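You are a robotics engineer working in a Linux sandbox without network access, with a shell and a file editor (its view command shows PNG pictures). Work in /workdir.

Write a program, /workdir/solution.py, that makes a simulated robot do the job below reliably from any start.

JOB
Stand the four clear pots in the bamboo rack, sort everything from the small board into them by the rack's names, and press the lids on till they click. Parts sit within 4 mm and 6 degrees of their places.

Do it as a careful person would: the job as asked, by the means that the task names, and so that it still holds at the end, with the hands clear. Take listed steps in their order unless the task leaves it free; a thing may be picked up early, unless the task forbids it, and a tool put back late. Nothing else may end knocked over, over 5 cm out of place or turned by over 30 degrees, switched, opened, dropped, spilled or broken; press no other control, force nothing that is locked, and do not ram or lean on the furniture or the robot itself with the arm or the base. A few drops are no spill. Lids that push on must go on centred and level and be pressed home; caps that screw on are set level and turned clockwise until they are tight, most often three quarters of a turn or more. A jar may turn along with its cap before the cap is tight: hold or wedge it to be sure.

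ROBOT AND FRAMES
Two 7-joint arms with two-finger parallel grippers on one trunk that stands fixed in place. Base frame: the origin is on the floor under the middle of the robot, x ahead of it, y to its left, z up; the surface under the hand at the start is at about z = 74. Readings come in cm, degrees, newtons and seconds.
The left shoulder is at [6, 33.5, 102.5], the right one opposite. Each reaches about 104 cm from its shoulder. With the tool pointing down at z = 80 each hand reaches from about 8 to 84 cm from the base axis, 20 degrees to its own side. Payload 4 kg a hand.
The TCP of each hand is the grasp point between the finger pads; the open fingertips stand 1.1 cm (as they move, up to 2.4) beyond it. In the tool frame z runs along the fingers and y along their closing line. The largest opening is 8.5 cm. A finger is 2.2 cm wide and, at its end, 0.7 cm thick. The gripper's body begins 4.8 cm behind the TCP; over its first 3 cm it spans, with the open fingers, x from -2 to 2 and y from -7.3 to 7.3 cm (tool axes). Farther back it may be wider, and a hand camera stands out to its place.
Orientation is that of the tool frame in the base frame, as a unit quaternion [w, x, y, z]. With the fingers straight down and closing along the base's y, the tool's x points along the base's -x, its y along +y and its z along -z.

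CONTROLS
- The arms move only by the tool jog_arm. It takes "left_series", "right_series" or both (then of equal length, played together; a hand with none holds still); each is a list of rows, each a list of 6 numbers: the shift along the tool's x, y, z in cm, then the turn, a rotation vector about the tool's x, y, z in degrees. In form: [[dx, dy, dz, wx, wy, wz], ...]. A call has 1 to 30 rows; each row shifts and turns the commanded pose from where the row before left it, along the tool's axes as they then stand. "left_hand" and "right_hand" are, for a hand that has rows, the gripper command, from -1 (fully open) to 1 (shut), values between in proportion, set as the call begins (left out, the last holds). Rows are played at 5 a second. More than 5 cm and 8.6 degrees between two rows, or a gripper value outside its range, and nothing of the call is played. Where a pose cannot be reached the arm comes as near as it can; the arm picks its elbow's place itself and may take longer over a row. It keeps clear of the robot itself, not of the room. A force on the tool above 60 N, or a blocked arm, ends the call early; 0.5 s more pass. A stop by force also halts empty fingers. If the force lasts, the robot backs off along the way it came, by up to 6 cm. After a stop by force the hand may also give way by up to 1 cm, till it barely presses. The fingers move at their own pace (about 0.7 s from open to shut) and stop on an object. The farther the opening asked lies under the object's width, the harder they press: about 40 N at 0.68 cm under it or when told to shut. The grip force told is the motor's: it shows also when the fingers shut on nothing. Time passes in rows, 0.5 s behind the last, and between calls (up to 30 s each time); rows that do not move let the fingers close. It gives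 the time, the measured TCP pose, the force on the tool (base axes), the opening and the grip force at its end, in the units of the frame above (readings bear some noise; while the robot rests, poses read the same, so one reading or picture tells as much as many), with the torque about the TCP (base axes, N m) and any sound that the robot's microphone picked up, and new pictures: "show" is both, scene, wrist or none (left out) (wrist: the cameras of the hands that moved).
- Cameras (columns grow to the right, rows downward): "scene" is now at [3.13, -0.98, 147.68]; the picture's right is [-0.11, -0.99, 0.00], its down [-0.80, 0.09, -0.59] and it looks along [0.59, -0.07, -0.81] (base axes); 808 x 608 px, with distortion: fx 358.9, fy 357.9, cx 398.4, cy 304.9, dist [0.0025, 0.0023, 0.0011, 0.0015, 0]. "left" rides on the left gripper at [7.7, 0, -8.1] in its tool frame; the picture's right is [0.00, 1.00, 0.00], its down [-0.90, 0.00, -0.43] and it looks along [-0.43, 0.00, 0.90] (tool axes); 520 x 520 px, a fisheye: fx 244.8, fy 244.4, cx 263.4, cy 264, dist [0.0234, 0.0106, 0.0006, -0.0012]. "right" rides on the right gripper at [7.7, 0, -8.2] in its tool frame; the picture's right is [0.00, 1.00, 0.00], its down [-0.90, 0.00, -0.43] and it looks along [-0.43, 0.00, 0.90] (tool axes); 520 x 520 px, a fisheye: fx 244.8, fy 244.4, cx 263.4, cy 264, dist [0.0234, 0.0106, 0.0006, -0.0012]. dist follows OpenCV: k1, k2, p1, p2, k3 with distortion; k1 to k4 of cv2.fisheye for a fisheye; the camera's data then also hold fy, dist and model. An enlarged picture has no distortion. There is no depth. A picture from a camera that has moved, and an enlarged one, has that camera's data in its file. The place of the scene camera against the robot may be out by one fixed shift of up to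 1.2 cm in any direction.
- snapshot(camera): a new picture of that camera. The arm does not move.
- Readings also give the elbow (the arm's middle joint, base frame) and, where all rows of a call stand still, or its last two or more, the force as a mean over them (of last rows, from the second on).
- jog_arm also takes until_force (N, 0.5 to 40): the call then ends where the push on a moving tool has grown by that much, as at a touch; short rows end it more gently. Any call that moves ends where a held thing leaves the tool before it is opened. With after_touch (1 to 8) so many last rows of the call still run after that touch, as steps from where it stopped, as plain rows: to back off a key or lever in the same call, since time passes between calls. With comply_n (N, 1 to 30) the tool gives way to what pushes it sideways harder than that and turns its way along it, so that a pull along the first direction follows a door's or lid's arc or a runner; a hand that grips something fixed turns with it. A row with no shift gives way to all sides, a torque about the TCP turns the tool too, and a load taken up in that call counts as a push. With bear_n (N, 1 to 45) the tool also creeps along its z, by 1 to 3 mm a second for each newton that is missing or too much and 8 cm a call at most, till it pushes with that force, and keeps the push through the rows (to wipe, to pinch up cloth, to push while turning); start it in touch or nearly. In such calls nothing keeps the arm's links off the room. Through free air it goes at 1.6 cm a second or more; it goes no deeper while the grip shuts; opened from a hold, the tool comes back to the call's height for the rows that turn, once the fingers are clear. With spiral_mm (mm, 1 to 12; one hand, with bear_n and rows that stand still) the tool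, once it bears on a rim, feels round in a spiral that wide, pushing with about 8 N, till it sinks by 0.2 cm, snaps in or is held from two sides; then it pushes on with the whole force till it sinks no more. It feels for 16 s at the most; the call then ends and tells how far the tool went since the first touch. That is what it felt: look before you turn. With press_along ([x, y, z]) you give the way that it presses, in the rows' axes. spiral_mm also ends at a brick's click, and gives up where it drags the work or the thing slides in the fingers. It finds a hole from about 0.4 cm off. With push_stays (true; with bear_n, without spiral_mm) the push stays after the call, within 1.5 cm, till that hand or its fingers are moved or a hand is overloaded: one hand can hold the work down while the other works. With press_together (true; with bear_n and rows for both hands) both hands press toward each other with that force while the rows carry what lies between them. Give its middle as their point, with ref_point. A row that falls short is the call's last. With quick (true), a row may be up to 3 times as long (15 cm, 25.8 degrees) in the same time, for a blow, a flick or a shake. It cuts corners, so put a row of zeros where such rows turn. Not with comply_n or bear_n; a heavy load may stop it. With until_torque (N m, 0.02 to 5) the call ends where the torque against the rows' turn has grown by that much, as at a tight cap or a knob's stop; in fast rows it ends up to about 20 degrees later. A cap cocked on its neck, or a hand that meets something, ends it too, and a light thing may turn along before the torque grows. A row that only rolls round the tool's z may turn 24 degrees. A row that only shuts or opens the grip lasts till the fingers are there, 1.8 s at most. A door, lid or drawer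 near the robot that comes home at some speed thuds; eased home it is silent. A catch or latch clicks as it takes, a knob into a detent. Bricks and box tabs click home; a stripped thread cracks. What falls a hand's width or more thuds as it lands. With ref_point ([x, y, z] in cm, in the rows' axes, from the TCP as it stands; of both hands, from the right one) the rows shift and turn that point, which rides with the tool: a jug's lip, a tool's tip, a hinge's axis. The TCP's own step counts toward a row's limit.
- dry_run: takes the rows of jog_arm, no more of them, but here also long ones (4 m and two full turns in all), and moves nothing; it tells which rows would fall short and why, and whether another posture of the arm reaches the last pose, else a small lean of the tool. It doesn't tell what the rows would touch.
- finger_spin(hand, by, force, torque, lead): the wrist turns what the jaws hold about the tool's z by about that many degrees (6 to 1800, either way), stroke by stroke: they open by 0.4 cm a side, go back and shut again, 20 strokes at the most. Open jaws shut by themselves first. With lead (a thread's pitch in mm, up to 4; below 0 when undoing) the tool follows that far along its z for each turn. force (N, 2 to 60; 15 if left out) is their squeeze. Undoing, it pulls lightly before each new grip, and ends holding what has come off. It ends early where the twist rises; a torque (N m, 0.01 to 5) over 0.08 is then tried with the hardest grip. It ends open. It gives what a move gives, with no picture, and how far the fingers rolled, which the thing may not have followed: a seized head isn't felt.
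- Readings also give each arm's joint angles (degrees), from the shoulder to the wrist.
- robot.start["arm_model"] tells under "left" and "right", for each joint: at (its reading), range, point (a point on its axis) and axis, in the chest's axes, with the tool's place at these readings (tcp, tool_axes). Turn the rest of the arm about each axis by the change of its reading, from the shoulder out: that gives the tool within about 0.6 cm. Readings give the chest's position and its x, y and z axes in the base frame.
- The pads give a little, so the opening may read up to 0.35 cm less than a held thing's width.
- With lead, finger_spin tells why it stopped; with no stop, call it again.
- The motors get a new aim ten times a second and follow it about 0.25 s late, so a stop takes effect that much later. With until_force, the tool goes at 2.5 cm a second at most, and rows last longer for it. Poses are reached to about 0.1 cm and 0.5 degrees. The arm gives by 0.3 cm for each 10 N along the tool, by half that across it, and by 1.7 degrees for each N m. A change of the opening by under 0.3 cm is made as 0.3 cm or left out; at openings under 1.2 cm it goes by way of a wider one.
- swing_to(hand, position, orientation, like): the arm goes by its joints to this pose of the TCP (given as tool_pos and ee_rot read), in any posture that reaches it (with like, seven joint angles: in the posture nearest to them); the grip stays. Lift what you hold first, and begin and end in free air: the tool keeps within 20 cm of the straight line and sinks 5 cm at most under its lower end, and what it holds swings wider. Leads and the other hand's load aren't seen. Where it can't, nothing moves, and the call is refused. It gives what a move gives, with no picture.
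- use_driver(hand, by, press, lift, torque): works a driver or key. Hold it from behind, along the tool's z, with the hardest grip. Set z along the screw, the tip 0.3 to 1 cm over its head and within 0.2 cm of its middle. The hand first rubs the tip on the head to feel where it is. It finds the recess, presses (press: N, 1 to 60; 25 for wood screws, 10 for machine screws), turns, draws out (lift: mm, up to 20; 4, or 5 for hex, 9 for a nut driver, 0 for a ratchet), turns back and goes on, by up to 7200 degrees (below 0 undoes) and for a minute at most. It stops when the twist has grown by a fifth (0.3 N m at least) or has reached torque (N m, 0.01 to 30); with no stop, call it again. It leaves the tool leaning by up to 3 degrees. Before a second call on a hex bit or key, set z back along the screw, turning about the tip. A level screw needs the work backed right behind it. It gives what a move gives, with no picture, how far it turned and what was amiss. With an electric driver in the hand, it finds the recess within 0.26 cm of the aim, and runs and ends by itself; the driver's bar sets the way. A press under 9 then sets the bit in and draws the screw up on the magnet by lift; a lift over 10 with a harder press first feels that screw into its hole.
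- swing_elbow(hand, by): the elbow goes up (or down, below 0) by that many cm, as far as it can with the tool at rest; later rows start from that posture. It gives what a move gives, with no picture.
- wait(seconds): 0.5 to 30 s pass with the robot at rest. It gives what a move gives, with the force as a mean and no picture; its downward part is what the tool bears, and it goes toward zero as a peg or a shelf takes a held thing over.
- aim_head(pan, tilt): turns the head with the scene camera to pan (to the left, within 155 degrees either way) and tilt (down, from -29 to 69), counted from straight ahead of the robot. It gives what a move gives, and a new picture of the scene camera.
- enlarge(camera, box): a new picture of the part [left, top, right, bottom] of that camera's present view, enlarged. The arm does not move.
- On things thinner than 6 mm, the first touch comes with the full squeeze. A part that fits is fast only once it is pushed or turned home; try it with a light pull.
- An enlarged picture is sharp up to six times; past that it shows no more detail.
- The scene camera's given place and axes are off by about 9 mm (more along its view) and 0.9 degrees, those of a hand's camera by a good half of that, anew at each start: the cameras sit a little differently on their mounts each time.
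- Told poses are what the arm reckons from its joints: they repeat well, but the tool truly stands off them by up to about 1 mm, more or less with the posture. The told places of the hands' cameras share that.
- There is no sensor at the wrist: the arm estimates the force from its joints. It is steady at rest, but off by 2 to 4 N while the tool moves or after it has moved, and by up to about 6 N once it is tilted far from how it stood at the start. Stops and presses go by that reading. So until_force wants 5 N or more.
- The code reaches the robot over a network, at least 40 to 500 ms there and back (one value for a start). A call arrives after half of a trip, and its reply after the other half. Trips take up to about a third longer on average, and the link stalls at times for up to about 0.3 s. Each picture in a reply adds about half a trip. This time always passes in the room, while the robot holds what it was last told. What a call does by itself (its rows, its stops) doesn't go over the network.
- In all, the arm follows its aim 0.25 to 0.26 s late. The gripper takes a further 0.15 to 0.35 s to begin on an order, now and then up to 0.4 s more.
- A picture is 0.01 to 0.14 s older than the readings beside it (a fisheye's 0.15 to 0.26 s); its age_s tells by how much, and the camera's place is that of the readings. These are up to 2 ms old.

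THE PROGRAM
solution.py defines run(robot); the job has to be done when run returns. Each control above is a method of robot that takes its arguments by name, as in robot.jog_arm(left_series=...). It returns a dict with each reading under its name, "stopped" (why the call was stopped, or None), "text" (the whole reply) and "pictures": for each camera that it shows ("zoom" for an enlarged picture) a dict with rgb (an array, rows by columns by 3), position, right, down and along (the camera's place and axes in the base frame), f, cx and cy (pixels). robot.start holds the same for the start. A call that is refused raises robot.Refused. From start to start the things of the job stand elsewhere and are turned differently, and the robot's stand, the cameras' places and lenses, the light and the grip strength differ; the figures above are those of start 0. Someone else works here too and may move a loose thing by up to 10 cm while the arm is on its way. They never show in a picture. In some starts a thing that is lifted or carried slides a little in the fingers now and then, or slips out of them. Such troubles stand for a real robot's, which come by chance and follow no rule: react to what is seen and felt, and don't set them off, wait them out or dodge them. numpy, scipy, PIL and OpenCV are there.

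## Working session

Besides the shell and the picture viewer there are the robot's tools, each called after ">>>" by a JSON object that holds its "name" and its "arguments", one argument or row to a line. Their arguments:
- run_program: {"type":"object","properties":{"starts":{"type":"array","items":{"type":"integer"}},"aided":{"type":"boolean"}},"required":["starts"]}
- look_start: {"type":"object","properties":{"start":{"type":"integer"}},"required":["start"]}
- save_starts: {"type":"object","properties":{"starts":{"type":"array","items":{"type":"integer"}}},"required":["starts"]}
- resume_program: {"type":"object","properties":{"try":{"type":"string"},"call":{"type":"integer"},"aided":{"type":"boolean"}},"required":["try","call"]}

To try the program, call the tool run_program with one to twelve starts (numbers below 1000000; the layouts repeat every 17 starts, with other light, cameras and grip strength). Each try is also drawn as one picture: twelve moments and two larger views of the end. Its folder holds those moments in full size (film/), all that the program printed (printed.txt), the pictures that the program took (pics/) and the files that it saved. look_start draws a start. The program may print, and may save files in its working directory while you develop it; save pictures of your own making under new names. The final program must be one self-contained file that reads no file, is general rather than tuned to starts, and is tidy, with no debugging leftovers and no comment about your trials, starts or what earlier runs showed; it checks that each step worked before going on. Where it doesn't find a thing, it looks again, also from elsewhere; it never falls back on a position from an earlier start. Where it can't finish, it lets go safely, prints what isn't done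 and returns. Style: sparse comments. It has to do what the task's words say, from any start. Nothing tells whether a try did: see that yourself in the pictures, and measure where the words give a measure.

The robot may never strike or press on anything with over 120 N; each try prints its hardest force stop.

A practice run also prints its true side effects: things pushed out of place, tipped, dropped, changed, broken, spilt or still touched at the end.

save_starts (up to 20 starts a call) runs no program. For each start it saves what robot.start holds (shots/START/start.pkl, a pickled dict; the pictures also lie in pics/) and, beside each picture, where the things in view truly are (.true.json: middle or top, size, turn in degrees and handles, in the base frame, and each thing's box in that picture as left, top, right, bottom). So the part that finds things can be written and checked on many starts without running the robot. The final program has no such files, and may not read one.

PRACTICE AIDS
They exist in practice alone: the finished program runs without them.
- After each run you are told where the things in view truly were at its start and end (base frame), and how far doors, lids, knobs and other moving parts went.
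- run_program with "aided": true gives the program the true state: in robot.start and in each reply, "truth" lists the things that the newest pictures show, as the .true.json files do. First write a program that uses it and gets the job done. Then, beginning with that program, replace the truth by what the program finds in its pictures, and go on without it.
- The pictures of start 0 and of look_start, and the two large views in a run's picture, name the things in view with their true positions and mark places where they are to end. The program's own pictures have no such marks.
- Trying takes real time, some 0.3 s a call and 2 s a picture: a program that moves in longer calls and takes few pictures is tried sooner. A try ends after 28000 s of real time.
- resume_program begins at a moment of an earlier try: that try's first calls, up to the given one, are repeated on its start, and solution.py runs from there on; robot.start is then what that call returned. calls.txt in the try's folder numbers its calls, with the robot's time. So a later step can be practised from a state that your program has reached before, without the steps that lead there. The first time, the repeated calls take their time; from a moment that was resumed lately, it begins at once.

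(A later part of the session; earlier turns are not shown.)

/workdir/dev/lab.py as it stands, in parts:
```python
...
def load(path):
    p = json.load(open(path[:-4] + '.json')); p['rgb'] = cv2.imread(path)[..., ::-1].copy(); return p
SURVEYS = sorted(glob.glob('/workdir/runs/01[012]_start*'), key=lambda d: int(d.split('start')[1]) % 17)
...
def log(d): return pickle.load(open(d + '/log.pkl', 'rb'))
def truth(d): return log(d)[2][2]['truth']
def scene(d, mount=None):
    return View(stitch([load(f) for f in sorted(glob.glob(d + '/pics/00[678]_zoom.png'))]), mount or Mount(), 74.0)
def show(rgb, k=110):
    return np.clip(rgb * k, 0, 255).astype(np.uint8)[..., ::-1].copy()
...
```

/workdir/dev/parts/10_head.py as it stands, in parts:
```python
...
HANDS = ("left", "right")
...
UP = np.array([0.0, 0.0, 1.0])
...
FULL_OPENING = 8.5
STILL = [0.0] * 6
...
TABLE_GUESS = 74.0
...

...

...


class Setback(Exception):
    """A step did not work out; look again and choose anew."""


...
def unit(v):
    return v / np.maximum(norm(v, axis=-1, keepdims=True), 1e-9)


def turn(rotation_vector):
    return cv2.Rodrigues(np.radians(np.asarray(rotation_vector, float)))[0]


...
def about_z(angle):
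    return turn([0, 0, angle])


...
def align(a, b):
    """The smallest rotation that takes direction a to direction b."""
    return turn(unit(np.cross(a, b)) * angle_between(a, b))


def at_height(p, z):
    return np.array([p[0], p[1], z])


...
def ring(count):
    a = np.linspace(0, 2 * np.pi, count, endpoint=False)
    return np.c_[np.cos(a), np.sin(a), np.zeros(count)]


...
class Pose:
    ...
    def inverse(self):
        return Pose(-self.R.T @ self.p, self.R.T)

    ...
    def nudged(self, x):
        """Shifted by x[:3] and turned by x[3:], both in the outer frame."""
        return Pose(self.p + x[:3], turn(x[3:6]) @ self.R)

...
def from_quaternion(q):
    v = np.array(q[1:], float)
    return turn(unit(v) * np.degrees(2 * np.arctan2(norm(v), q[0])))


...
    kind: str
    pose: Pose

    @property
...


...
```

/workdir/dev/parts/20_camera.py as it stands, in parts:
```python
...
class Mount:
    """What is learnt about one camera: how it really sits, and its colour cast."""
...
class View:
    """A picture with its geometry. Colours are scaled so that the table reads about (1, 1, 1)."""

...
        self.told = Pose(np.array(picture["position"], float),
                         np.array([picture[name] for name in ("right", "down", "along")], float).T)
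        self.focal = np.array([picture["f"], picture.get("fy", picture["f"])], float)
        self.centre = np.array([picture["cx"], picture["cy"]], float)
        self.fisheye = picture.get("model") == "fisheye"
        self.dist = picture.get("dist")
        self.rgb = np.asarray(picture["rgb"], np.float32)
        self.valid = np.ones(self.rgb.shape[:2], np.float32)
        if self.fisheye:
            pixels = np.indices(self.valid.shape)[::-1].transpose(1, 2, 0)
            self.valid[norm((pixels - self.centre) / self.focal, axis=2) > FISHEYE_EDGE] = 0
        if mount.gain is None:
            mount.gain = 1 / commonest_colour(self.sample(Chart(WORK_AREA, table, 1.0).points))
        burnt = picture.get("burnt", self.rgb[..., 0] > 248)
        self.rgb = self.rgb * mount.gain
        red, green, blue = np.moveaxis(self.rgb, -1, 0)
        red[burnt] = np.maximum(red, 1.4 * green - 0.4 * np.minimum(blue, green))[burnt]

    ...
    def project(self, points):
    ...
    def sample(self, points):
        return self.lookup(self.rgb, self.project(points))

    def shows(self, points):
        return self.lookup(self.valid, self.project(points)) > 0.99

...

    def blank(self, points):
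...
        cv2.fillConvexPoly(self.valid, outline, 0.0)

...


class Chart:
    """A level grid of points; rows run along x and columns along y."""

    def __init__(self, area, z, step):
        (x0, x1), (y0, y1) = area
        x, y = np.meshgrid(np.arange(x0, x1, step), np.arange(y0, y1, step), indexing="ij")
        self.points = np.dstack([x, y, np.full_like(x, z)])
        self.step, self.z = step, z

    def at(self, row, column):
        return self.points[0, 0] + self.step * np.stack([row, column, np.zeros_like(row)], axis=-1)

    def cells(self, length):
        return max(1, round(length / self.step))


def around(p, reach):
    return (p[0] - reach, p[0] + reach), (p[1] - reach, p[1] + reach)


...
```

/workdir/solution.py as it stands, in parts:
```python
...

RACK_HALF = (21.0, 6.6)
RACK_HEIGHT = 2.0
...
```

View /workdir/dev/m0.png

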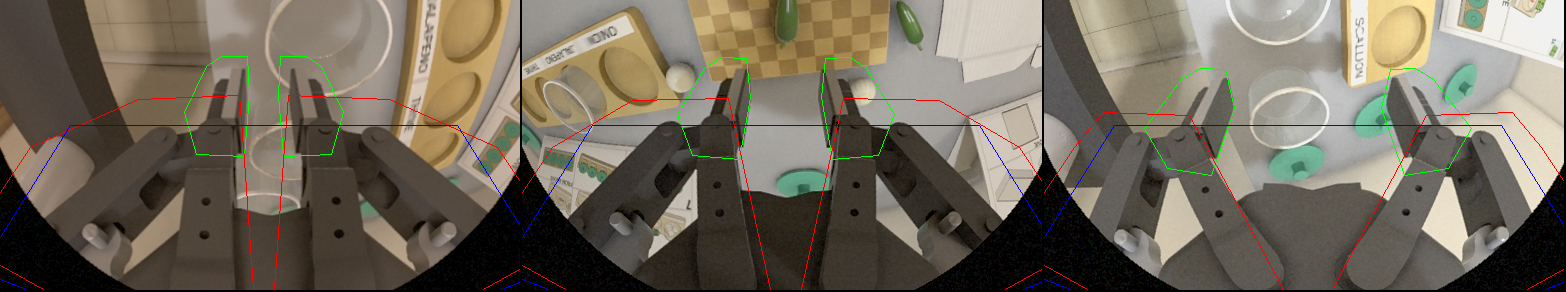

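```bash
cd /workdir && python3 - <<'E'
s=open('dev/parts/10_head.py').read()
a=s.index('RACK_HALF ='); b=s.index('class Setback')
s=s[:a]+'''RACK_HALF, RACK_HEIGHT = (21.0, 6.6), 2.0
WELL_ALONG, WELL_BACK = (-15.3, -5.1, 5.1, 15.3), 1.1
WELL_RADIUS, WELL_FLOOR = 4.45, 0.6
STRIP_HALF, STRIP_MIDDLE = (20.5, 1.0), -5.05
BOARD_HALF, BOARD_HEIGHT = (11.0, 10.0), 1.4
RIM_RADIUS, RIM_HEIGHT, RIM_THICKNESS = 4.42, 5.28, 0.25
FOOT_RADIUS, POT_FLOOR = 4.2, 0.4
LID_RADIUS, LID_THICKNESS, PLUG_DEPTH = 4.7, 0.35, 0.6
KNOB_RADIUS, KNOB_TOP = 1.2, 2.7

WANTED = {"onion": 3, "jalapeno": 2, "thyme": 1, "scallion": 1}
HALF_SIZE = {"onion": (1.6, 1.6, 1.6), "jalapeno": (3.0, 1.0, 1.0),
             "thyme": (3.3, 1.2, 0.9), "scallion": (2.7, 1.55, 1.05)}


'''+s[b:]
s=s.replace('FISHEYE_EDGE = 1.12','FISHEYE_EDGE = 1.15')
s+='''

@dataclass(eq=False)
class Thing:
    """Origins: a pot's rim, a lid's seating face, the top of the rack or board, a piece's middle."""
    kind: str
    pose: Pose

    @property
    def p(self):
        return self.pose.p


def fingertip(width):
    """How far the fingertips stand beyond the TCP at this opening."""
    return np.sqrt(5.75 ** 2 - (3.7 - (FULL_OPENING - width) / 2) ** 2) - 3.3
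'''
open('dev/parts/10_head.py','w').write(s)
s=open('dev/parts/20_camera.py').read()
old=s[s.index('    def blank(self, points):'):s.index('class Chart')]
new='''    def blank(self, points):
        outline = cv2.convexHull(self.project(points).round().astype(np.int32))
        cv2.fillConvexPoly(self.valid, outline, 0.0)

    def hide_gripper(self, width):
        """Ignore the part of a hand camera's picture that its own gripper fills."""
        inner, tip = width / 2, fingertip(width)
        finger = (-0.2, -0.3), (1.1, -0.3), (1.7, 0.7), (1.9, 4), (-0.2, 4)
        for side in (1, -1):
            self.blank(self.tool @ [(x, side * (inner + y), tip - z) for x in (-1.3, 1.3) for y, z in finger])
            self.blank(self.tool @ list(product([0], (side * inner, side * 9, side * 20), (-0.6, -8))))
        self.blank(self.tool @ list(product([0], (-8, 0, 8), (-3.6, -8))))


'''
s=s.replace(old,new)
s=s.replace('def __init__(self, picture, mount, table):\n        self.mount = mount\n','def __init__(self, picture, mount, table, tool=None):\n        self.mount, self.tool = mount, tool\n')
open('dev/parts/20_camera.py','w').write(s)
E
cat > dev/parts/30_fit.py <<'E'


# ---------------------------------------------------------------- fitting outlines to pictures

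RIDGE, ANY_STEP = "ridge", "any step"
TRACE_STEP = 0.04


def rectangle(half, spacing):
    points, outward = [], []
    for axis, side in product((0, 1), (1, -1)):
        for t in np.linspace(0.5 - half[1 - axis], half[1 - axis] - 0.5, max(4, int(2 * half[1 - axis] / spacing))):
            outward.append(side * np.eye(3)[axis])
            points.append(outward[-1] * half[axis] + t * np.eye(3)[1 - axis])
    return np.array(points), np.array(outward)


def outlines(kind, eye):
    """Edges in a thing's own frame: points, outward and upward directions, and the change of colour outward."""
    def silhouette(points, outward, bottom, top):
        near = np.sum((eye - points) * outward, axis=1) > 0
        return points + np.where(near, bottom, top)[:, None] * UP, outward, UP

    if kind == "pot":
        return [(RIM_RADIUS * ring(90), ring(90), UP, RIDGE)]
    if kind == "lid":
        return [(*silhouette(LID_RADIUS * ring(90), ring(90), 0, LID_THICKNESS), (0.7, -0.7, 0))]
    if kind == "board":
        return [(*silhouette(*rectangle(BOARD_HALF, 0.8), -BOARD_HEIGHT, 0), (-0.4, 0, 0.4))]
    if kind == "rack":
        strip, outward = rectangle(STRIP_HALF, 0.8)
        wells = np.vstack([WELL_RADIUS * ring(36) + [along, WELL_BACK, 0] for along in WELL_ALONG])
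        return [(strip + [0, STRIP_MIDDLE, 0], outward, UP, (0, 0, -0.4)),
                (wells, np.tile(ring(36), (4, 1)), UP, (0.3, 0.3, 0))]
    outward = ring(48) @ align(UP, eye).T
    return [(HALF_SIZE[kind][0] * outward, outward, unit(eye), ANY_STEP)]


def contrast(rgb, look):
    """How strongly the sought edge shows at each place of profiles that run across it."""
    level = ndimage.uniform_filter1d(rgb.mean(axis=2), 15, axis=1) + 0.1
    if look == RIDGE:
        smooth = ndimage.gaussian_filter1d(rgb, 1.5, axis=1)
        before, after = (np.maximum(smooth - np.roll(smooth, shift, axis=1), 0) for shift in (7, -7))
        return np.sqrt(before * after).max(axis=2) / level
    slope = 5 * ndimage.gaussian_filter1d(rgb, 2, axis=1, order=1)
    return (norm(slope, axis=2) / 3 if look == ANY_STEP else slope @ np.array(look)) / level


class Trace:
    """The edges that a picture shows near a thing's outline, measured square to the lines of sight."""

    def __init__(self, view, kind, pose, reach):
        eye = view.pose.p
        self.offsets = TRACE_STEP * np.arange(-int(reach / TRACE_STEP) - 10, int(reach / TRACE_STEP) + 11)
        parts = []
        for local, outward, up, look in outlines(kind, pose.inverse() @ eye):
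            points, tangent = pose @ local, np.cross(up, outward) @ pose.R.T
            across = unit(np.cross(tangent, eye - points))
            across *= np.sign(np.sum(across * (outward @ pose.R.T), axis=1))[:, None]
            grid = points[:, None] + self.offsets[:, None] * across[:, None]
            rgb = sum(view.sample(grid + t * tangent[:, None]) for t in (-0.1, 0, 0.1)) / 3
            shown = ndimage.minimum_filter1d(view.shows(grid), 15, axis=1, mode="constant")
            parts.append((local, across, contrast(rgb, look) * shown, shown[:, len(self.offsets) // 2]))
        self.local, self.across, strength, self.shown = map(np.concatenate, zip(*parts))
        self.points = pose @ self.local
        self.grain = 0.02 + 0.4 * norm(self.points - eye, axis=1) / view.focal[0]
        before, after = np.roll(strength, 1, axis=1), np.roll(strength, -1, axis=1)
        peak = (strength > 0.03) & (strength > before) & (strength >= after) & (before != 0) & (after != 0)
        self.index, place = np.nonzero(peak)
        self.offset = self.offsets[place] + TRACE_STEP / 2 * (after - before)[peak] / (2 * strength - before - after)[peak]
        self.weight = np.tanh(strength[peak] / 0.15)
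        self.support = np.zeros_like(strength)
        self.support[peak] = self.weight
        self.support = ndimage.grey_dilation(self.support, structure=-0.05 * np.arange(-4, 5)[None] ** 2)

    def score(self, shifts):
        place = np.clip(np.round((shifts - self.offsets[0]) / TRACE_STEP), 0, len(self.offsets) - 1).astype(int)
        return self.support[np.arange(len(self.points)), place].sum(axis=-1)

    def close(self, shifts=0.0):
        """Weights of the edges that lie on the outline, once it is shifted so."""
        miss = (self.offset - (shifts + np.zeros(len(self.points)))[self.index]) / self.grain[self.index]
        return self.weight * np.clip(1 - (miss / 3) ** 2, 0, 1) ** 2


@dataclass
class Fit:
    pose: Pose
    support: float
    shown: float
    spread: np.ndarray


def fit(view, thing, slack, about=None):
    """Move a thing onto its outline in the picture. slack: how far it may be off, along and round about's axes."""
    slack = np.array(slack, float)
    about = about or Pose(thing.p)
    random, x, pose = np.random.default_rng(0), np.zeros(6), thing.pose
    size = norm(outlines(thing.kind, UP)[0][0], axis=1).max()
    wide = min(2.0, 2 * (slack[:3].max() + np.radians(slack[3:].max()) * size))
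    for reach in (wide, 0.4, 0.2):
        trace = Trace(view, thing.kind, pose, reach)
        if len(trace.index) < 8:
            return Fit(thing.pose, 0.0, 0.0, slack)
        moves = np.c_[trace.across @ about.R, np.radians(np.cross(trace.points - about.p, trace.across) @ about.R)] * slack
        rows, wanted = moves[trace.index], trace.offset + (moves @ x)[trace.index]
        here = moves @ x
        if reach > 0.2:
            picks = random.choice(len(rows), (1500, max(3, np.count_nonzero(slack))), p=trace.weight / trace.weight.sum())
            a, b = rows[picks] / 0.06, wanted[picks, None] / 0.06
            trials = np.vstack([x, np.linalg.solve(a.mT @ a + np.eye(6), a.mT @ b)[..., 0]])
            x = trials[np.argmax(trace.score(trials @ moves.T - here) - 0.4 * np.sum(trials ** 2, axis=1))]
        for _ in range(5):
            weighted = rows.T * trace.close(moves @ x - here) / trace.grain[trace.index] ** 2 / 4
            information = weighted @ rows + np.eye(6)
            x = np.linalg.solve(information, weighted @ wanted)
        pose = about @ Pose(x[:3] * slack[:3], turn(x[3:] * slack[3:])) @ about.inverse() @ thing.pose
    support = trace.score(moves @ x - here) / max(trace.shown.sum(), 0.25 * len(trace.shown))
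    return Fit(pose, support, trace.shown.mean(), slack * np.sqrt(np.diag(np.linalg.inv(information))))


def sliding(cm, degrees=0.0):
    return cm, cm, 0, 0, 0, degrees


def calibrate(views, things, mounts):
    """Find the cameras' mounting errors from several views of the same things. Returns the things' change of height."""
    def place(x):
        for mount, error in zip(mounts.values(), x[1:].reshape(-1, 6)):
            mount.error = error
        return [t.pose.nudged(np.r_[d[:2], x[0], 0, 0, d[5]]) for t, d in zip(things, x[1:].reshape(-1, 6)[len(mounts):])]

    def misses(x):
        poses, cameras = place(x), {id(view): view.pose.inverse() for view in views}
        return np.concatenate([np.sum(planes * (cameras[id(view)] @ poses[i] @ local), axis=1)
                               for view, i, local, planes in sightings] + [x / prior])

    prior = np.concatenate([[0.15]] + [np.repeat((0.9, 0.7) if name == "scene" else 0.4, (3, 3) if name == "scene" else 6)
                                       for name in mounts] + [np.full(6 * len(things), 3.0)])
    x = np.concatenate([[0.0]] + [mount.error for mount in mounts.values()] + [np.zeros(6 * len(things))])
    for slack in (1.0, 0.2):
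        sightings = []
        for view, (i, pose) in product(views, enumerate(place(x))):
            seen = fit(view, Thing(things[i].kind, pose), (slack, slack, slack / 2, slack / 2, slack / 2, slack))
            if seen.support > 0.4 and seen.shown > 0.4:
                trace = Trace(view, things[i].kind, seen.pose, 0.2)
                weight = trace.close()
                index, offset = trace.index[weight > 0.1], trace.offset[weight > 0.1]
                sight = unit(trace.points[index] + offset[:, None] * trace.across[index] - view.pose.p)
                planes = trace.across[index] - sight * np.sum(sight * trace.across[index], axis=1)[:, None]
                scale = np.sqrt(weight[weight > 0.1]) / trace.grain[index] / 2
                sightings.append((view, i, trace.local[index], planes @ view.pose.R * scale[:, None]))
        x = optimize.least_squares(misses, x, loss="soft_l1", max_nfev=15).x
    for thing, pose in zip(things, place(x)):
        thing.pose = pose
    return x[0], np.std(misses(x)), len(sightings)
E
cat >> dev/lab.py <<'E'
def hand_views(d, mounts, only=None):
    out = []; last = None
    for i, (n, k, r) in enumerate(log(d)):
        if 'left_tool_pos' in r: last = r
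        if n == 'snapshot' and k['camera'] in HANDS:
            h = k['camera']; f = f'{d}/pics/{i+1:03d}_{h}.png'
            v = View(load(f), mounts[h], 74.0, Pose(np.array(last[h + '_tool_pos']), from_quaternion(last[h + '_ee_rot'])))
            v.hide_gripper(last[h + '_width']); v.file = f; out.append(v)
    return out
def true_things(tr):
    out = []
    for t in tr:
        c = np.array(t['centre'])
        if t['name'] == 'prep pot': out.append(Thing('pot', Pose(at_height(c, t['foot_top_z'][0] + RIM_HEIGHT))))
        elif 'rack' in t['name']: out.append(Thing('rack', Pose(at_height(c, 76), about_z(t['yaw']))))
        elif 'lid' in t['name']: out.append(Thing('lid', Pose(at_height(c, t['foot_top_z'][0] + PLUG_DEPTH))))
        else: out.append(Thing([k for k in WANTED if k in t['name']][0], Pose(c, about_z(t['yaw'] + 45))))
    return out
def draw(view, things, im=None, colour=(0, 0, 255), k=1):
    im = show(view.rgb) if im is None else im
    for t in things:
        if t.kind in ('jalapeno', 'thyme', 'scallion'):
            pts = [rectangle(HALF_SIZE[t.kind][:2], 0.4)[0]]
        else: pts = [o[0] for o in outlines(t.kind, t.pose.inverse() @ view.pose.p)]
        for q in view.project(t.pose @ np.vstack(pts)):
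            cv2.circle(im, tuple(int(round(v)) for v in (q + .5) * k - .5), 0 if k == 1 else 1, colour, -1)
    return im
E
cd dev; cat > t3.py <<'E'
from lab import *
import time
res={}
for d in SURVEYS[:int(sys.argv[1])]:
    t0=time.time()
    m={n:Mount() for n in ('left','right','scene')}
    sv=scene(d,m['scene']); hv=hand_views(d,m)
    T=[t for t in true_things(truth(d)) if t.kind in('pot','rack')]
    things=[Thing(t.kind,fit(sv,t,sliding(1.5,1)).pose) for t in T]
    e0=np.array([a.p-b.p for a,b in zip(things,T)])
    out=calibrate([sv]+hv,things,m)
    e=np.array([a.p-b.p for a,b in zip(things,T)])
    print(name(d),np.array(out),'before',e0.mean(0)[:2],'after',e.mean(0),e.std(0)[:2].max().round(2),'L',m['left'].error,'R',m['right'].error,f'{time.time()-t0:.0f}s')
    res[d]=(m,things)
pickle.dump({d:({n:(a.error,a.gain) for n,a in m.items()},[(t.kind,t.p,t.pose.R) for t in th]) for d,(m,th) in res.items()},open('cal.pkl','wb'))
E
python3 t3.py 17
```

```text
Traceback (most recent call last):
  File "/workdir/dev/t3.py", line 7, in <module>
    sv=scene(d,m['scene']); hv=hand_views(d,m)
                               ~~~~~~~~~~^^^^^
  File "/workdir/dev/lab.py", line 33, in hand_views
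    v = View(load(f), mounts[h], 74.0, Pose(np.array(last[h + '_tool_pos']), from_quaternion(last[h + '_ee_rot'])))
             ~~~~^^^
  File "/workdir/dev/lab.py", line 9, in load
    p = json.load(open(path[:-4] + '.json')); p['rgb'] = cv2.imread(path)[..., ::-1].copy(); return p
                  ~~~~^^^^^^^^^^^^^^^^^^^^^
FileNotFoundError: [Errno 2] No such file or directory: '/workdir/runs/010_start0/pics/009_left.json'
```

```bash
cd /workdir/dev && head -c 900 ../runs/010_start0/calls.txt | cut -c1-100; sed -i 's/{i+1:03d}_{h}/{i+2:03d}_{h}/' lab.py; python3 t3.py 17
```

```text
1 2.1 s swing_to
2 5.7 s swing_to
3 7.3 s jog_arm
4 8.4 s aim_head
5 8.5 s enlarge
6 8.6 s enlarge
7 8.7 s enlarge
8 12.5 s jog_arm
9 12.6 s snapshot
10 15.1 s jog_arm
11 15.2 s snapshot
12 18.4 s jog_arm
13 18.4 s snapshot
14 21.0 s jog_arm
15 21.1 s snapshot
16 24.9 s jog_arm
17 27.2 s jog_arm
18 27.3 s snapshot
19 29.9 s jog_arm
20 30.0 s snapshot
21 33.2 s jog_arm
22 33.2 s snapshot
23 35.8 s jog_arm
24 35.9 s snapshot
25 38.7 s jog_armTraceback (most recent call last):
  File "/workdir/dev/t3.py", line 7, in <module>
    sv=scene(d,m['scene']); hv=hand_views(d,m)
                               ~~~~~~~~~~^^^^^
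  File "/workdir/dev/lab.py", line 33, in hand_views
    v = View(load(f), mounts[h], 74.0, Pose(np.array(last[h + '_tool_pos']), from_quaternion(last[h + '_ee_rot'])))
             ~~~~^^^
  File "/workdir/dev/lab.py", line 9, in load
    p = json.load(open(path[:-4] + '.json')); p['rgb'] = cv2.imread(path)[..., ::-1].copy(); return p
                  ~~~~^^^^^^^^^^^^^^^^^^^^^
FileNotFoundError: [Errno 2] No such file or directory: '/workdir/runs/010_start0/pics/012_left.json'
```

```bash
cd /workdir/dev && python3 - <<'E'
s=open('lab.py').read()
s=s.replace("""h = k['camera']; f = f'{d}/pics/{i+2:03d}_{h}.png'""","""h = k['camera']; f = min(glob.glob(f'{d}/pics/*_{h}.png'), key=lambda f: np.linalg.norm(np.array(json.load(open(f[:-4] + '.json'))['position']) - r['pictures'][h]['position']))""")
s=s.replace("""sorted(glob.glob(d + '/pics/00[678]_zoom.png'))""","""sorted(glob.glob(d + '/pics/*_zoom.png'))[:3]""")
open('lab.py','w').write(s)
E
python3 t3.py 17
```

```text
0 [ 0.04 11.89 41.  ] before [1.51 2.05] after [ 0.07 -0.02  0.04] 0.09 L [-0.05 -0.17 -0.62  0.22  0.51 -0.43] R [-0.11  0.07  0.23  0.63 -0.36  0.22] 4s
18 [ 0.11  3.22 41.  ] before [ 0.53 -0.55] after [ 0.05 -0.07  0.11] 0.1 L [-0.09  0.29  0.81 -0.02 -0.04  0.58] R [ 0.06  0.13  0.12  0.24 -0.29  1.15] 4s
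19 [-0.14  5.12 41.  ] before [-0.23  1.18] after [-0.02  0.03 -0.14] 0.17 L [-0.09  0.64 -0.48  0.09 -0.25  0.75] R [ 0.75  0.06 -0.16  0.16 -0.11  0.67] 4s
20 [-0.02  3.38 41.  ] before [-0.24  0.74] after [-0.03  0.03 -0.02] 0.07 L [ 0.02 -0.17  0.45  0.27  0.23 -0.39] R [-0.13 -0.12 -0.54 -0.44 -0.15 -0.64] 4s
21 [ 0.1  5.6 41. ] before [-0.98  0.42] after [0.02 0.13 0.1 ] 0.12 L [-0.32  0.3  -0.95  0.16  0.18 -0.85] R [ 0.19  0.45 -0.33 -0.51  0.21 -0.46] 4s
22 [-0.02  1.82 41.  ] before [0.06 0.12] after [-0.11  0.02 -0.02] 0.08 L [ 0.02  0.09  0.39  0.69 -0.18 -0.7 ] R [ 0.28  0.14  0.24  0.44  0.27 -0.27] 3s
23 [-0.03  4.19 41.  ] before [-0.6   0.33] after [ 0.07 -0.06 -0.03] 0.06 L [-0.45  0.31 -1.18 -0.06  0.24  0.23] R [-0.14  0.47 -0.02  0.01  0.08  0.2 ] 4s
24 [-0.04  4.65 41.  ] before [ 0.76 -0.32] after [-0.08  0.01 -0.04] 0.09 L [ 0.16 -0.14  0.8   0.27  0.27 -0.14] R [ 0.22  0.62  0.44  0.13 -0.28 -0.63] 4s
25 [ 0.    3.57 41.  ] before [ 0.22 -0.63] after [-0.03  0.04  0.  ] 0.13 L [ 0.43  0.5  -0.11 -0.56  0.14 -0.94] R [ 0.25 -0.25 -0.55 -0.3   0.21 -0.53] 4s
26 [-0.07  2.88 41.  ] before [0.69 0.1 ] after [ 0.11  0.09 -0.07] 0.12 L [-0.09 -0.56  0.51 -0.12  0.09  0.62] R [-0.02 -0.18 -1.11 -0.48 -0.19  0.59] 4s
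27 [-0.01  4.8  41.  ] before [-0.85 -0.3 ] after [-0.08  0.09 -0.01] 0.15 L [-0.64  0.09  0.45  0.06 -0.02 -0.81] R [ 0.31 -0.04  0.98 -0.24  0.06 -0.49] 4s
11 [ 0.04  5.41 41.  ] before [ 0.17 -1.19] after [-0.09 -0.01  0.04] 0.08 L [-0.03 -0.04 -0.    0.09  0.21 -0.31] R [ 0.03  0.29 -0.22 -0.01  0.09  0.26] 4s
12 [-0.05  4.11 41.  ] before [-0.82  0.38] after [-0.02  0.1  -0.05] 0.12 L [-0.17  0.26  1.99 -0.41  0.38 -0.39] R [ 0.08 -0.44  0.09  0.46  0.21 -0.43] 3s
30 [-0.13  5.62 41.  ] before [ 0.95 -0.78] after [ 0.14  0.02 -0.13] 0.19 L [-0.18  0.01  0.4  -0.04 -0.2   1.14] R [ 0.18 -0.04  1.28  0.36 -0.01  1.14] 4s
31 [-0.13 15.59 41.  ] before [1.94 2.29] after [ 0.07  0.07 -0.13] 0.12 L [ 0.36 -0.11  0.48 -0.55 -0.17 -0.14] R [ 0.01 -0.04  0.    0.15 -0.57  0.01] 3s
32 [ 0.17  1.93 42.  ] before [-0.22  0.11] after [0.03 0.09 0.17] 0.07 L [-0.63  0.7  -0.52 -0.26 -0.28 -0.04] R [-0.26  0.12  0.54 -0.6  -0.17  0.52] 4s
33 [-0.04  4.03 41.  ] before [0.29 0.91] after [-0.08  0.13 -0.04] 0.1 L [ 0.33 -0.31  0.12 -0.04  0.97  0.03] R [ 0.47  0.33 -0.19 -0.65  0.41 -0.19] 4s
```

```bash
cd /workdir/dev && python3 - <<'E'
s=open('parts/30_fit.py').read()
s=s.replace('''        x = optimize.least_squares(misses, x, loss="soft_l1", max_nfev=15).x
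''','''        slopes = optimize.approx_fprime(x, misses, 1e-4)
        for spread in (np.inf, np.inf, 8, 4, 2, 1, 1):
            miss = misses(x)
            trust = 1 / np.sqrt(1 + (miss / spread) ** 2)
            trust[-len(x):] = 1
            x = x - np.linalg.lstsq(slopes * trust[:, None], miss * trust)[0]
''')
open('parts/30_fit.py','w').write(s)
E
python3 t3.py 17
```

```text
0 [ 0.02 11.94 41.  ] before [1.51 2.05] after [ 0.09 -0.02  0.02] 0.1 L [-0.08 -0.18 -0.71  0.18  0.56 -0.44] R [-0.07  0.07  0.13  0.58 -0.42  0.19] 3s
18 [ 0.1   3.25 41.  ] before [ 0.53 -0.55] after [ 0.06 -0.07  0.1 ] 0.1 L [-0.12  0.3   0.72 -0.05  0.01  0.56] R [ 0.09  0.1   0.02  0.15 -0.34  1.14] 3s
19 [-0.14  5.12 41.  ] before [-0.23  1.18] after [-0.02  0.03 -0.14] 0.17 L [-0.09  0.64 -0.49  0.07 -0.25  0.73] R [ 0.75  0.06 -0.17  0.16 -0.11  0.66] 3s
20 [-0.03  3.5  41.  ] before [-0.24  0.74] after [-0.02  0.03 -0.03] 0.08 L [-0.01 -0.19  0.35  0.21  0.26 -0.39] R [-0.1  -0.11 -0.64 -0.45 -0.21 -0.64] 3s
21 [ 0.09  5.69 41.  ] before [-0.98  0.42] after [0.03 0.13 0.09] 0.13 L [-0.34  0.29 -1.03  0.11  0.21 -0.81] R [ 0.22  0.44 -0.39 -0.55  0.16 -0.44] 3s
22 [-0.03  1.69 41.  ] before [0.06 0.12] after [-0.1   0.02 -0.03] 0.12 L [ 0.    0.08  0.32  0.64 -0.15 -0.69] R [ 0.31  0.14  0.17  0.42  0.23 -0.27] 3s
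23 [-0.04  4.3  41.  ] before [-0.6   0.33] after [ 0.08 -0.06 -0.04] 0.1 L [-0.48  0.32 -1.25 -0.08  0.28  0.23] R [-0.11  0.46 -0.1  -0.04  0.04  0.18] 3s
24 [-0.05  4.59 41.  ] before [ 0.76 -0.32] after [-0.07  0.02 -0.05] 0.09 L [ 0.14 -0.16  0.73  0.21  0.3  -0.13] R [ 0.25  0.63  0.37  0.11 -0.33 -0.64] 3s
25 [-0.01  3.53 41.  ] before [ 0.22 -0.63] after [-0.02  0.03 -0.01] 0.12 L [ 0.4   0.5  -0.19 -0.58  0.18 -0.9 ] R [ 0.28 -0.25 -0.63 -0.35  0.16 -0.52] 3s
26 [-0.07  2.87 41.  ] before [0.69 0.1 ] after [ 0.12  0.09 -0.07] 0.12 L [-0.1  -0.55  0.47 -0.13  0.11  0.61] R [-0.01 -0.19 -1.15 -0.51 -0.21  0.58] 3s
27 [-0.01  4.86 41.  ] before [-0.85 -0.3 ] after [-0.08  0.09 -0.01] 0.14 L [-0.66  0.08  0.39  0.02  0.01 -0.78] R [ 0.33 -0.03  0.93 -0.23  0.03 -0.48] 3s
11 [ 0.02  5.45 41.  ] before [ 0.17 -1.19] after [-0.08 -0.01  0.02] 0.12 L [-0.05 -0.06 -0.06  0.05  0.24 -0.32] R [ 0.06  0.3  -0.28 -0.02  0.04  0.25] 3s
12 [-0.05  4.15 41.  ] before [-0.82  0.38] after [-0.02  0.09 -0.05] 0.15 L [-0.18  0.26  1.94 -0.43  0.41 -0.38] R [ 0.1  -0.44  0.05  0.44  0.19 -0.43] 3s
30 [-0.13  5.62 41.  ] before [ 0.95 -0.78] after [ 0.14  0.02 -0.13] 0.2 L [-0.19  0.01  0.37 -0.06 -0.19  1.13] R [ 0.2  -0.05  1.24  0.33 -0.03  1.13] 3s
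31 [-0.13 15.6  41.  ] before [1.94 2.29] after [ 0.07  0.07 -0.13] 0.14 L [ 0.36 -0.12  0.46 -0.58 -0.16 -0.14] R [ 0.01 -0.03 -0.02  0.17 -0.58  0.  ] 3s
32 [ 0.15  2.02 42.  ] before [-0.22  0.11] after [0.04 0.09 0.15] 0.1 L [-0.68  0.73 -0.6  -0.25 -0.21 -0.05] R [-0.22  0.12  0.43 -0.65 -0.22  0.49] 3s
33 [-0.04  4.02 41.  ] before [0.29 0.91] after [-0.07  0.13 -0.04] 0.12 L [ 0.32 -0.31  0.08 -0.06  0.99  0.04] R [ 0.48  0.33 -0.24 -0.66  0.39 -0.19] 3s
```

```bash
cd /workdir/dev && python3 - <<'E'
s=open('parts/30_fit.py').read()
s=s.replace('''    for thing, pose in zip(things, place(x)):
        thing.pose = pose
    return x[0], np.std(misses(x)), len(sightings)
''','''    quality = np.median(np.abs(misses(x)))
    for thing, pose in zip(things, place(x)):
        thing.pose = pose
    calibrate.sightings = sightings
    return x[0], quality, len(sightings)
''')
open('parts/30_fit.py','w').write(s)
E
cat > t4.py <<'E'
# joint estimate of model dimensions and focal scales
from lab import *
from scipy.optimize import approx_fprime
rows=[]
for d in SURVEYS:
    m={n:Mount() for n in ('left','right','scene')}
    sv=scene(d,m['scene']); hv=hand_views(d,m)
    T=[t for t in true_things(truth(d)) if t.kind in('pot','rack')]
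    things=[Thing(t.kind,fit(sv,t,sliding(1.5,1)).pose) for t in T]
    out=calibrate([sv]+hv,things,m); S=calibrate.sightings
    e0=np.array([a.error for a in m.values()]); P0=[Pose(at_height(t.p,u.p[2]),t.pose.R) for t,u in zip(things,T)]
    names=['rimR','rimZ','wellR','wellV','pitch','stripV','stripW','stripL','stripZ','rackZ']
    def mis(x):
        g=x[:10]; fs=x[10:13]
        for a,e,dx in zip(m.values(),e0,x[13:31].reshape(3,6)): a.error=e+dx
        ps=[p.nudged(np.r_[q[:2],0,0,0,q[2]]) for p,q in zip(P0,x[31:].reshape(-1,3))]
        r=[]
        for v,i,L,pl in S:
            L=L.copy()
            if things[i].kind=='pot': L[:,:2]*=1+g[0]/RIM_RADIUS; L[:,2]+=g[1]
            else:
                w=L[:,1]>-3.9; c=np.array(WELL_ALONG)[np.abs(L[:,:1]-np.array(WELL_ALONG)).argmin(1)]
                C=np.c_[c,c*0+WELL_BACK,c*0]
                L[w]=((L-C)*(1+g[2]/WELL_RADIUS)+C*[1+g[4]/10.2,1,1]+[0,0,g[9]])[w]
                L[~w]=((L-[0,STRIP_MIDDLE,0])*[1+g[7]/20.5,1+g[6],1]+[0,STRIP_MIDDLE+g[5],g[8]])[~w]
            q=v.pose.inverse()@ps[i]@L
            k=[a is v.mount for a in m.values()].index(True)
            if v.fisheye:
                rr=norm(q[:,:2],axis=1); th=np.arctan2(rr,q[:,2])*(1+fs[k]/100); n=norm(q,axis=1)
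                q=np.c_[q[:,:2]/rr[:,None]*np.sin(th)[:,None],np.cos(th)]*n[:,None]
            else: q=q*[1+fs[k]/100,1+fs[k]/100,1]
            r.append((pl*q).sum(1))
        return np.concatenate(r+[x[:10]/.5,x[10:13]/float(sys.argv[1]),x[13:]/2])
    x=np.zeros(31+15); J=approx_fprime(x,mis,1e-4)
    for _ in range(6):
        r=mis(x); w=1/np.sqrt(1+r**2); x=x-np.linalg.lstsq(J*w[:,None],r*w)[0]
    r=mis(x); rows.append(x[:13])
    e=np.array([(p.p[:2]+q[:2]-u.p[:2]) for p,q,u in zip(P0,x[31:].reshape(-1,3),T)])
    print(name(d),round(out[1],2),np.median(abs(r)).round(2),x[:13],'z',[a.error[2].round(2) for a in m.values()],'err',e[1:].mean(0),e[0]-e[1:].mean(0))
print(names); print(np.mean(rows,0)); print(np.std(rows,0))
E
python3 t4.py 2 | sed 's/np.float64//g'
```

```text
0 0.26 0.12 [-0.09  0.11 -0.06  0.   -0.08  0.03  0.02 -0.22  0.08 -0.11  0.38  0.06 -0.23] z [(-0.58), (0.36), (0.62)] err [0.09 0.01] [-0.18 -0.14]
18 0.32 0.19 [-0.1   0.18 -0.07 -0.   -0.11  0.04  0.02 -0.26  0.18 -0.04  0.58 -0.26  0.06] z [(0.82), (0.4), (-0.19)] err [ 0.07 -0.04] [-0.2  -0.15]
19 0.21 0.14 [ 0.01 -0.07  0.04 -0.    0.15 -0.13  0.05  0.23 -0.13 -0.37 -0.07 -0.69 -0.48] z [(-0.56), (-0.05), (1.0)] err [-0.02  0.07] [ 0.2  -0.21]
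20 0.29 0.14 [-0.1   0.04 -0.08 -0.   -0.13  0.05  0.02 -0.3   0.06 -0.17  0.21  0.52  1.03] z [(0.59), (-0.47), (-0.38)] err [-0.    0.03] [-0.25  0.01]
21 0.24 0.18 [-0.06  0.13 -0.03  0.   -0.04 -0.    0.02 -0.13  0.19  0.01 -0.64  0.08  0.12] z [(-0.65), (-0.26), (0.39)] err [0.04 0.09] [-0.11  0.18]
22 0.25 0.13 [-0.07  0.06 -0.05 -0.   -0.05  0.01  0.03 -0.14  0.01 -0.2  -0.04  0.29  0.38] z [(0.53), (0.28), (1.89)] err [-0.09  0.01] [-0.14  0.03]
23 0.23 0.12 [-0.08  0.05 -0.05 -0.   -0.05  0.    0.02 -0.14  0.   -0.19  0.13  0.1  -0.32] z [(-1.09), (0.07), (0.54)] err [ 0.08 -0.03] [-0.06 -0.12]
24 0.3 0.13 [-0.09  0.06 -0.07 -0.   -0.09  0.03  0.04 -0.22  0.   -0.24  0.39  0.26  0.45] z [(0.85), (0.55), (1.01)] err [-0.06  0.  ] [-0.17  0.06]
25 0.32 0.17 [-0.1   0.09 -0.07  0.   -0.1   0.03  0.04 -0.23  0.06 -0.18 -0.    0.58  0.03] z [(0.09), (-0.53), (0.95)] err [-0.02  0.01] [-0.15  0.13]
26 0.22 0.15 [-0.04  0.01 -0.   -0.    0.04 -0.06  0.06  0.04 -0.02 -0.25 -0.11 -0.2  -0.3 ] z [(0.56), (-1.03), (-0.43)] err [0.12 0.12] [ 0.05 -0.16]
27 0.27 0.19 [-0.05  0.05 -0.03  0.   -0.   -0.03  0.03 -0.06  0.04 -0.18 -0.31  0.48  0.49] z [(0.61), (0.91), (-1.59)] err [-0.07  0.05] [-0.04  0.19]
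11 0.27 0.14 [-0.08  0.14 -0.05 -0.   -0.07  0.02  0.02 -0.2   0.09 -0.15  0.66  0.23  0.36] z [(-0.05), (-0.12), (-1.07)] err [-0.07 -0.01] [-0.12 -0.05]
12 0.22 0.17 [-0.03  0.   -0.01  0.    0.05 -0.05  0.05  0.06 -0.04 -0.22 -0.28  0.2   0.12] z [(2.08), (0.04), (0.66)] err [-0.01  0.08] [0.04 0.1 ]
30 0.3 0.21 [-0.03 -0.06 -0.   -0.    0.06 -0.07  0.04  0.07 -0.11 -0.33  0.36 -0.34 -0.45] z [(0.3), (1.38), (-0.81)] err [0.14 0.07] [ 0.1  -0.25]
31 0.22 0.17 [-0.03 -0.07 -0.    0.    0.03 -0.05  0.03  0.03 -0.09 -0.29  0.05 -0.37  0.6 ] z [(0.49), (0.14), (0.09)] err [0.06 0.08] [ 0.1  -0.05]
32 0.32 0.14 [-0.11  0.25 -0.09 -0.   -0.14  0.07  0.02 -0.32  0.22  0.01  0.25  0.84  0.85] z [(-0.34), (0.51), (0.71)] err [0.05 0.11] [-0.25 -0.19]
33 0.21 0.1 [-0.05  0.05 -0.01 -0.    0.02 -0.05  0.02 -0.03 -0.   -0.26  0.03  0.09  0.03] z [(0.18), (-0.16), (0.1)] err [-0.07  0.14] [ 0.   -0.04]
['rimR', 'rimZ', 'wellR', 'wellV', 'pitch', 'stripV', 'stripW', 'stripL', 'stripZ', 'rackZ']
[-0.06  0.06 -0.04 -0.   -0.03 -0.01  0.03 -0.11  0.03 -0.19  0.09  0.11  0.16]
[0.03 0.09 0.03 0.   0.08 0.05 0.01 0.15 0.1  0.1  0.32 0.38 0.43]
```

```bash
cd /workdir/dev && python3 - <<'E'
s=open('parts/10_head.py').read()
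s=s.replace('WELL_RADIUS, WELL_FLOOR = 4.45, 0.6','WELL_RADIUS, WELL_BEVEL, WELL_FLOOR = 4.42, 0.2, 0.6')
s=s.replace('STRIP_HALF, STRIP_MIDDLE = (20.5, 1.0), -5.05','STRIP_HALF, STRIP_MIDDLE = (20.45, 1.03), -5.07')
s=s.replace('RIM_RADIUS, RIM_HEIGHT, RIM_THICKNESS = 4.42, 5.28, 0.25','RIM_RADIUS, RIM_HEIGHT, RIM_THICKNESS = 4.37, 5.3, 0.3')
open('parts/10_head.py','w').write(s)
s=open('parts/30_fit.py').read()
s=s.replace('[along, WELL_BACK, 0] for along','[along, WELL_BACK, -WELL_BEVEL] for along')
open('parts/30_fit.py','w').write(s)
E
python3 t3.py 17 | cut -c1-100
cat >> lab.py <<'E'
def calibrated(d):
    ms, th = pickle.load(open('/workdir/dev/cal.pkl', 'rb'))[d]
    return {n: Mount(e, g) for n, (e, g) in ms.items()}, [Thing(k, Pose(p, R)) for k, p, R in th]
E
cat > t5.py <<'E'
from lab import *
st={}; ims=[]
for d in SURVEYS:
    m,th=calibrated(d); v=scene(d,m['scene'])
    row=[]
    for t in true_things(truth(d)):
        if t.kind in WANTED:
            c=Chart(around(t.p,4.5),t.p[2],0.09); rgb=v.sample(c.points); row.append(up(show(rgb)))
            q=rgb[44:57,44:57].reshape(-1,3)
        elif t.kind=='lid': q=v.sample(t.p+ring(40)*3.5+[0,0,.4])
        elif t.kind=='rack':
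            q=v.sample(t.pose@(np.c_[np.linspace(-20,20,50),np.full(50,6.1),np.zeros(50)]))
            st.setdefault('strip',[]).append(np.median(v.sample(t.pose@(np.c_[np.linspace(-20,20,50),np.full(50,-4.3),np.zeros(50)])),0))
        else: continue
        st.setdefault(t.kind,[]).append(np.median(q,0))
    ims+=row
for k,a in st.items():
    a=np.log(np.array(a)+.04); f=np.c_[a[:,0]-a[:,1],a[:,2]-a[:,1],a[:,1]]
    print(k,'min',f.min(0),'med',np.median(f,0),'max',f.max(0))
grid(ims,'m0.png',14)
E
python3 t5.py
```

```text
0 [ 0.07  0.16 41.  ] before [1.51 2.05] after [ 0.08 -0.02  0.07] 0.08 L [-0.1  -0.19 -0.59  0.18  
18 [ 0.14  0.22 41.  ] before [ 0.52 -0.59] after [ 0.06 -0.07  0.14] 0.1 L [-0.14  0.27  0.83 -0.06
19 [-0.09  0.21 41.  ] before [-0.25  1.16] after [-0.03  0.03 -0.09] 0.09 L [-0.09  0.62 -0.35  0.0
20 [ 0.01  0.19 41.  ] before [-0.28  0.69] after [-0.02  0.04  0.01] 0.06 L [-0.02 -0.2   0.47  0.2
21 [ 0.13  0.17 41.  ] before [-1.    0.41] after [0.03 0.13 0.13] 0.11 L [-0.34  0.28 -0.89  0.14  
22 [ 0.02  0.15 41.  ] before [0.07 0.07] after [-0.1   0.02  0.02] 0.06 L [-0.01  0.07  0.45  0.66 
23 [ 0.01  0.13 41.  ] before [-0.6   0.33] after [ 0.08 -0.06  0.01] 0.05 L [-0.49  0.29 -1.13 -0.0
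24 [-0.    0.17 41.  ] before [ 0.75 -0.33] after [-0.07  0.02 -0.  ] 0.09 L [ 0.12 -0.15  0.84  0.2
25 [ 0.04  0.22 41.  ] before [ 0.22 -0.63] after [-0.02  0.04  0.04] 0.12 L [ 0.38  0.5  -0.07 -0.5
26 [-0.01  0.17 41.  ] before [0.68 0.09] after [ 0.12  0.09 -0.01] 0.12 L [-0.11 -0.55  0.58 -0.08 
27 [ 0.04  0.2  41.  ] before [-0.85 -0.28] after [-0.08  0.09  0.04] 0.15 L [-0.67  0.06  0.51  0.0
11 [ 0.08  0.16 41.  ] before [ 0.16 -1.19] after [-0.08 -0.01  0.08] 0.05 L [-0.07 -0.07  0.05  0.0
12 [-0.01  0.18 41.  ] before [-0.82  0.38] after [-0.02  0.1  -0.01] 0.1 L [-0.2   0.26  2.06 -0.39
30 [-0.08  0.24 41.  ] before [ 0.93 -0.81] after [ 0.14  0.02 -0.08] 0.19 L [-0.2   0.02  0.49  0.0
31 [-0.08  0.18 41.  ] before [1.92 2.6 ] after [ 0.07  0.07 -0.08] 0.05 L [ 0.35 -0.11  0.58 -0.54 
32 [ 0.2   0.21 42.  ] before [-0.22  0.11] after [0.04 0.08 0.2 ] 0.07 L [-0.68  0.72 -0.48 -0.2  -
33 [ 0.01  0.11 41.  ] before [0.29 0.91] after [-0.08  0.13  0.01] 0.04 L [ 0.31 -0.32  0.2  -0.04 
strip min [ 0.01 -0.11  0.33] med [ 0.04 -0.07  0.44] max [ 0.07 -0.02  0.48]
rack min [ 0.18 -0.59  0.01] med [ 0.18 -0.56  0.08] max [ 0.19 -0.52  0.15]
onion min [ 0.01 -0.29  0.28] med [ 0.03 -0.2   0.43] max [ 0.07 -0.14  0.51]
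jalapeno min [-0.52 -1.23 -0.63] med [-0.42 -0.89 -0.4 ] max [-0.22 -0.69 -0.24]
thyme min [-0.16 -0.98 -0.88] med [-0.09 -0.75 -0.55] max [-0.04 -0.68 -0.4 ]
scallion min [-0.33 -1.37  0.16] med [-0.08 -0.71  0.31] max [-0.01 -0.35  0.46]
lid min [-0.83 -0.4  -0.7 ] med [-0.75 -0.29 -0.24] max [-0.59 -0.25  0.19]
```

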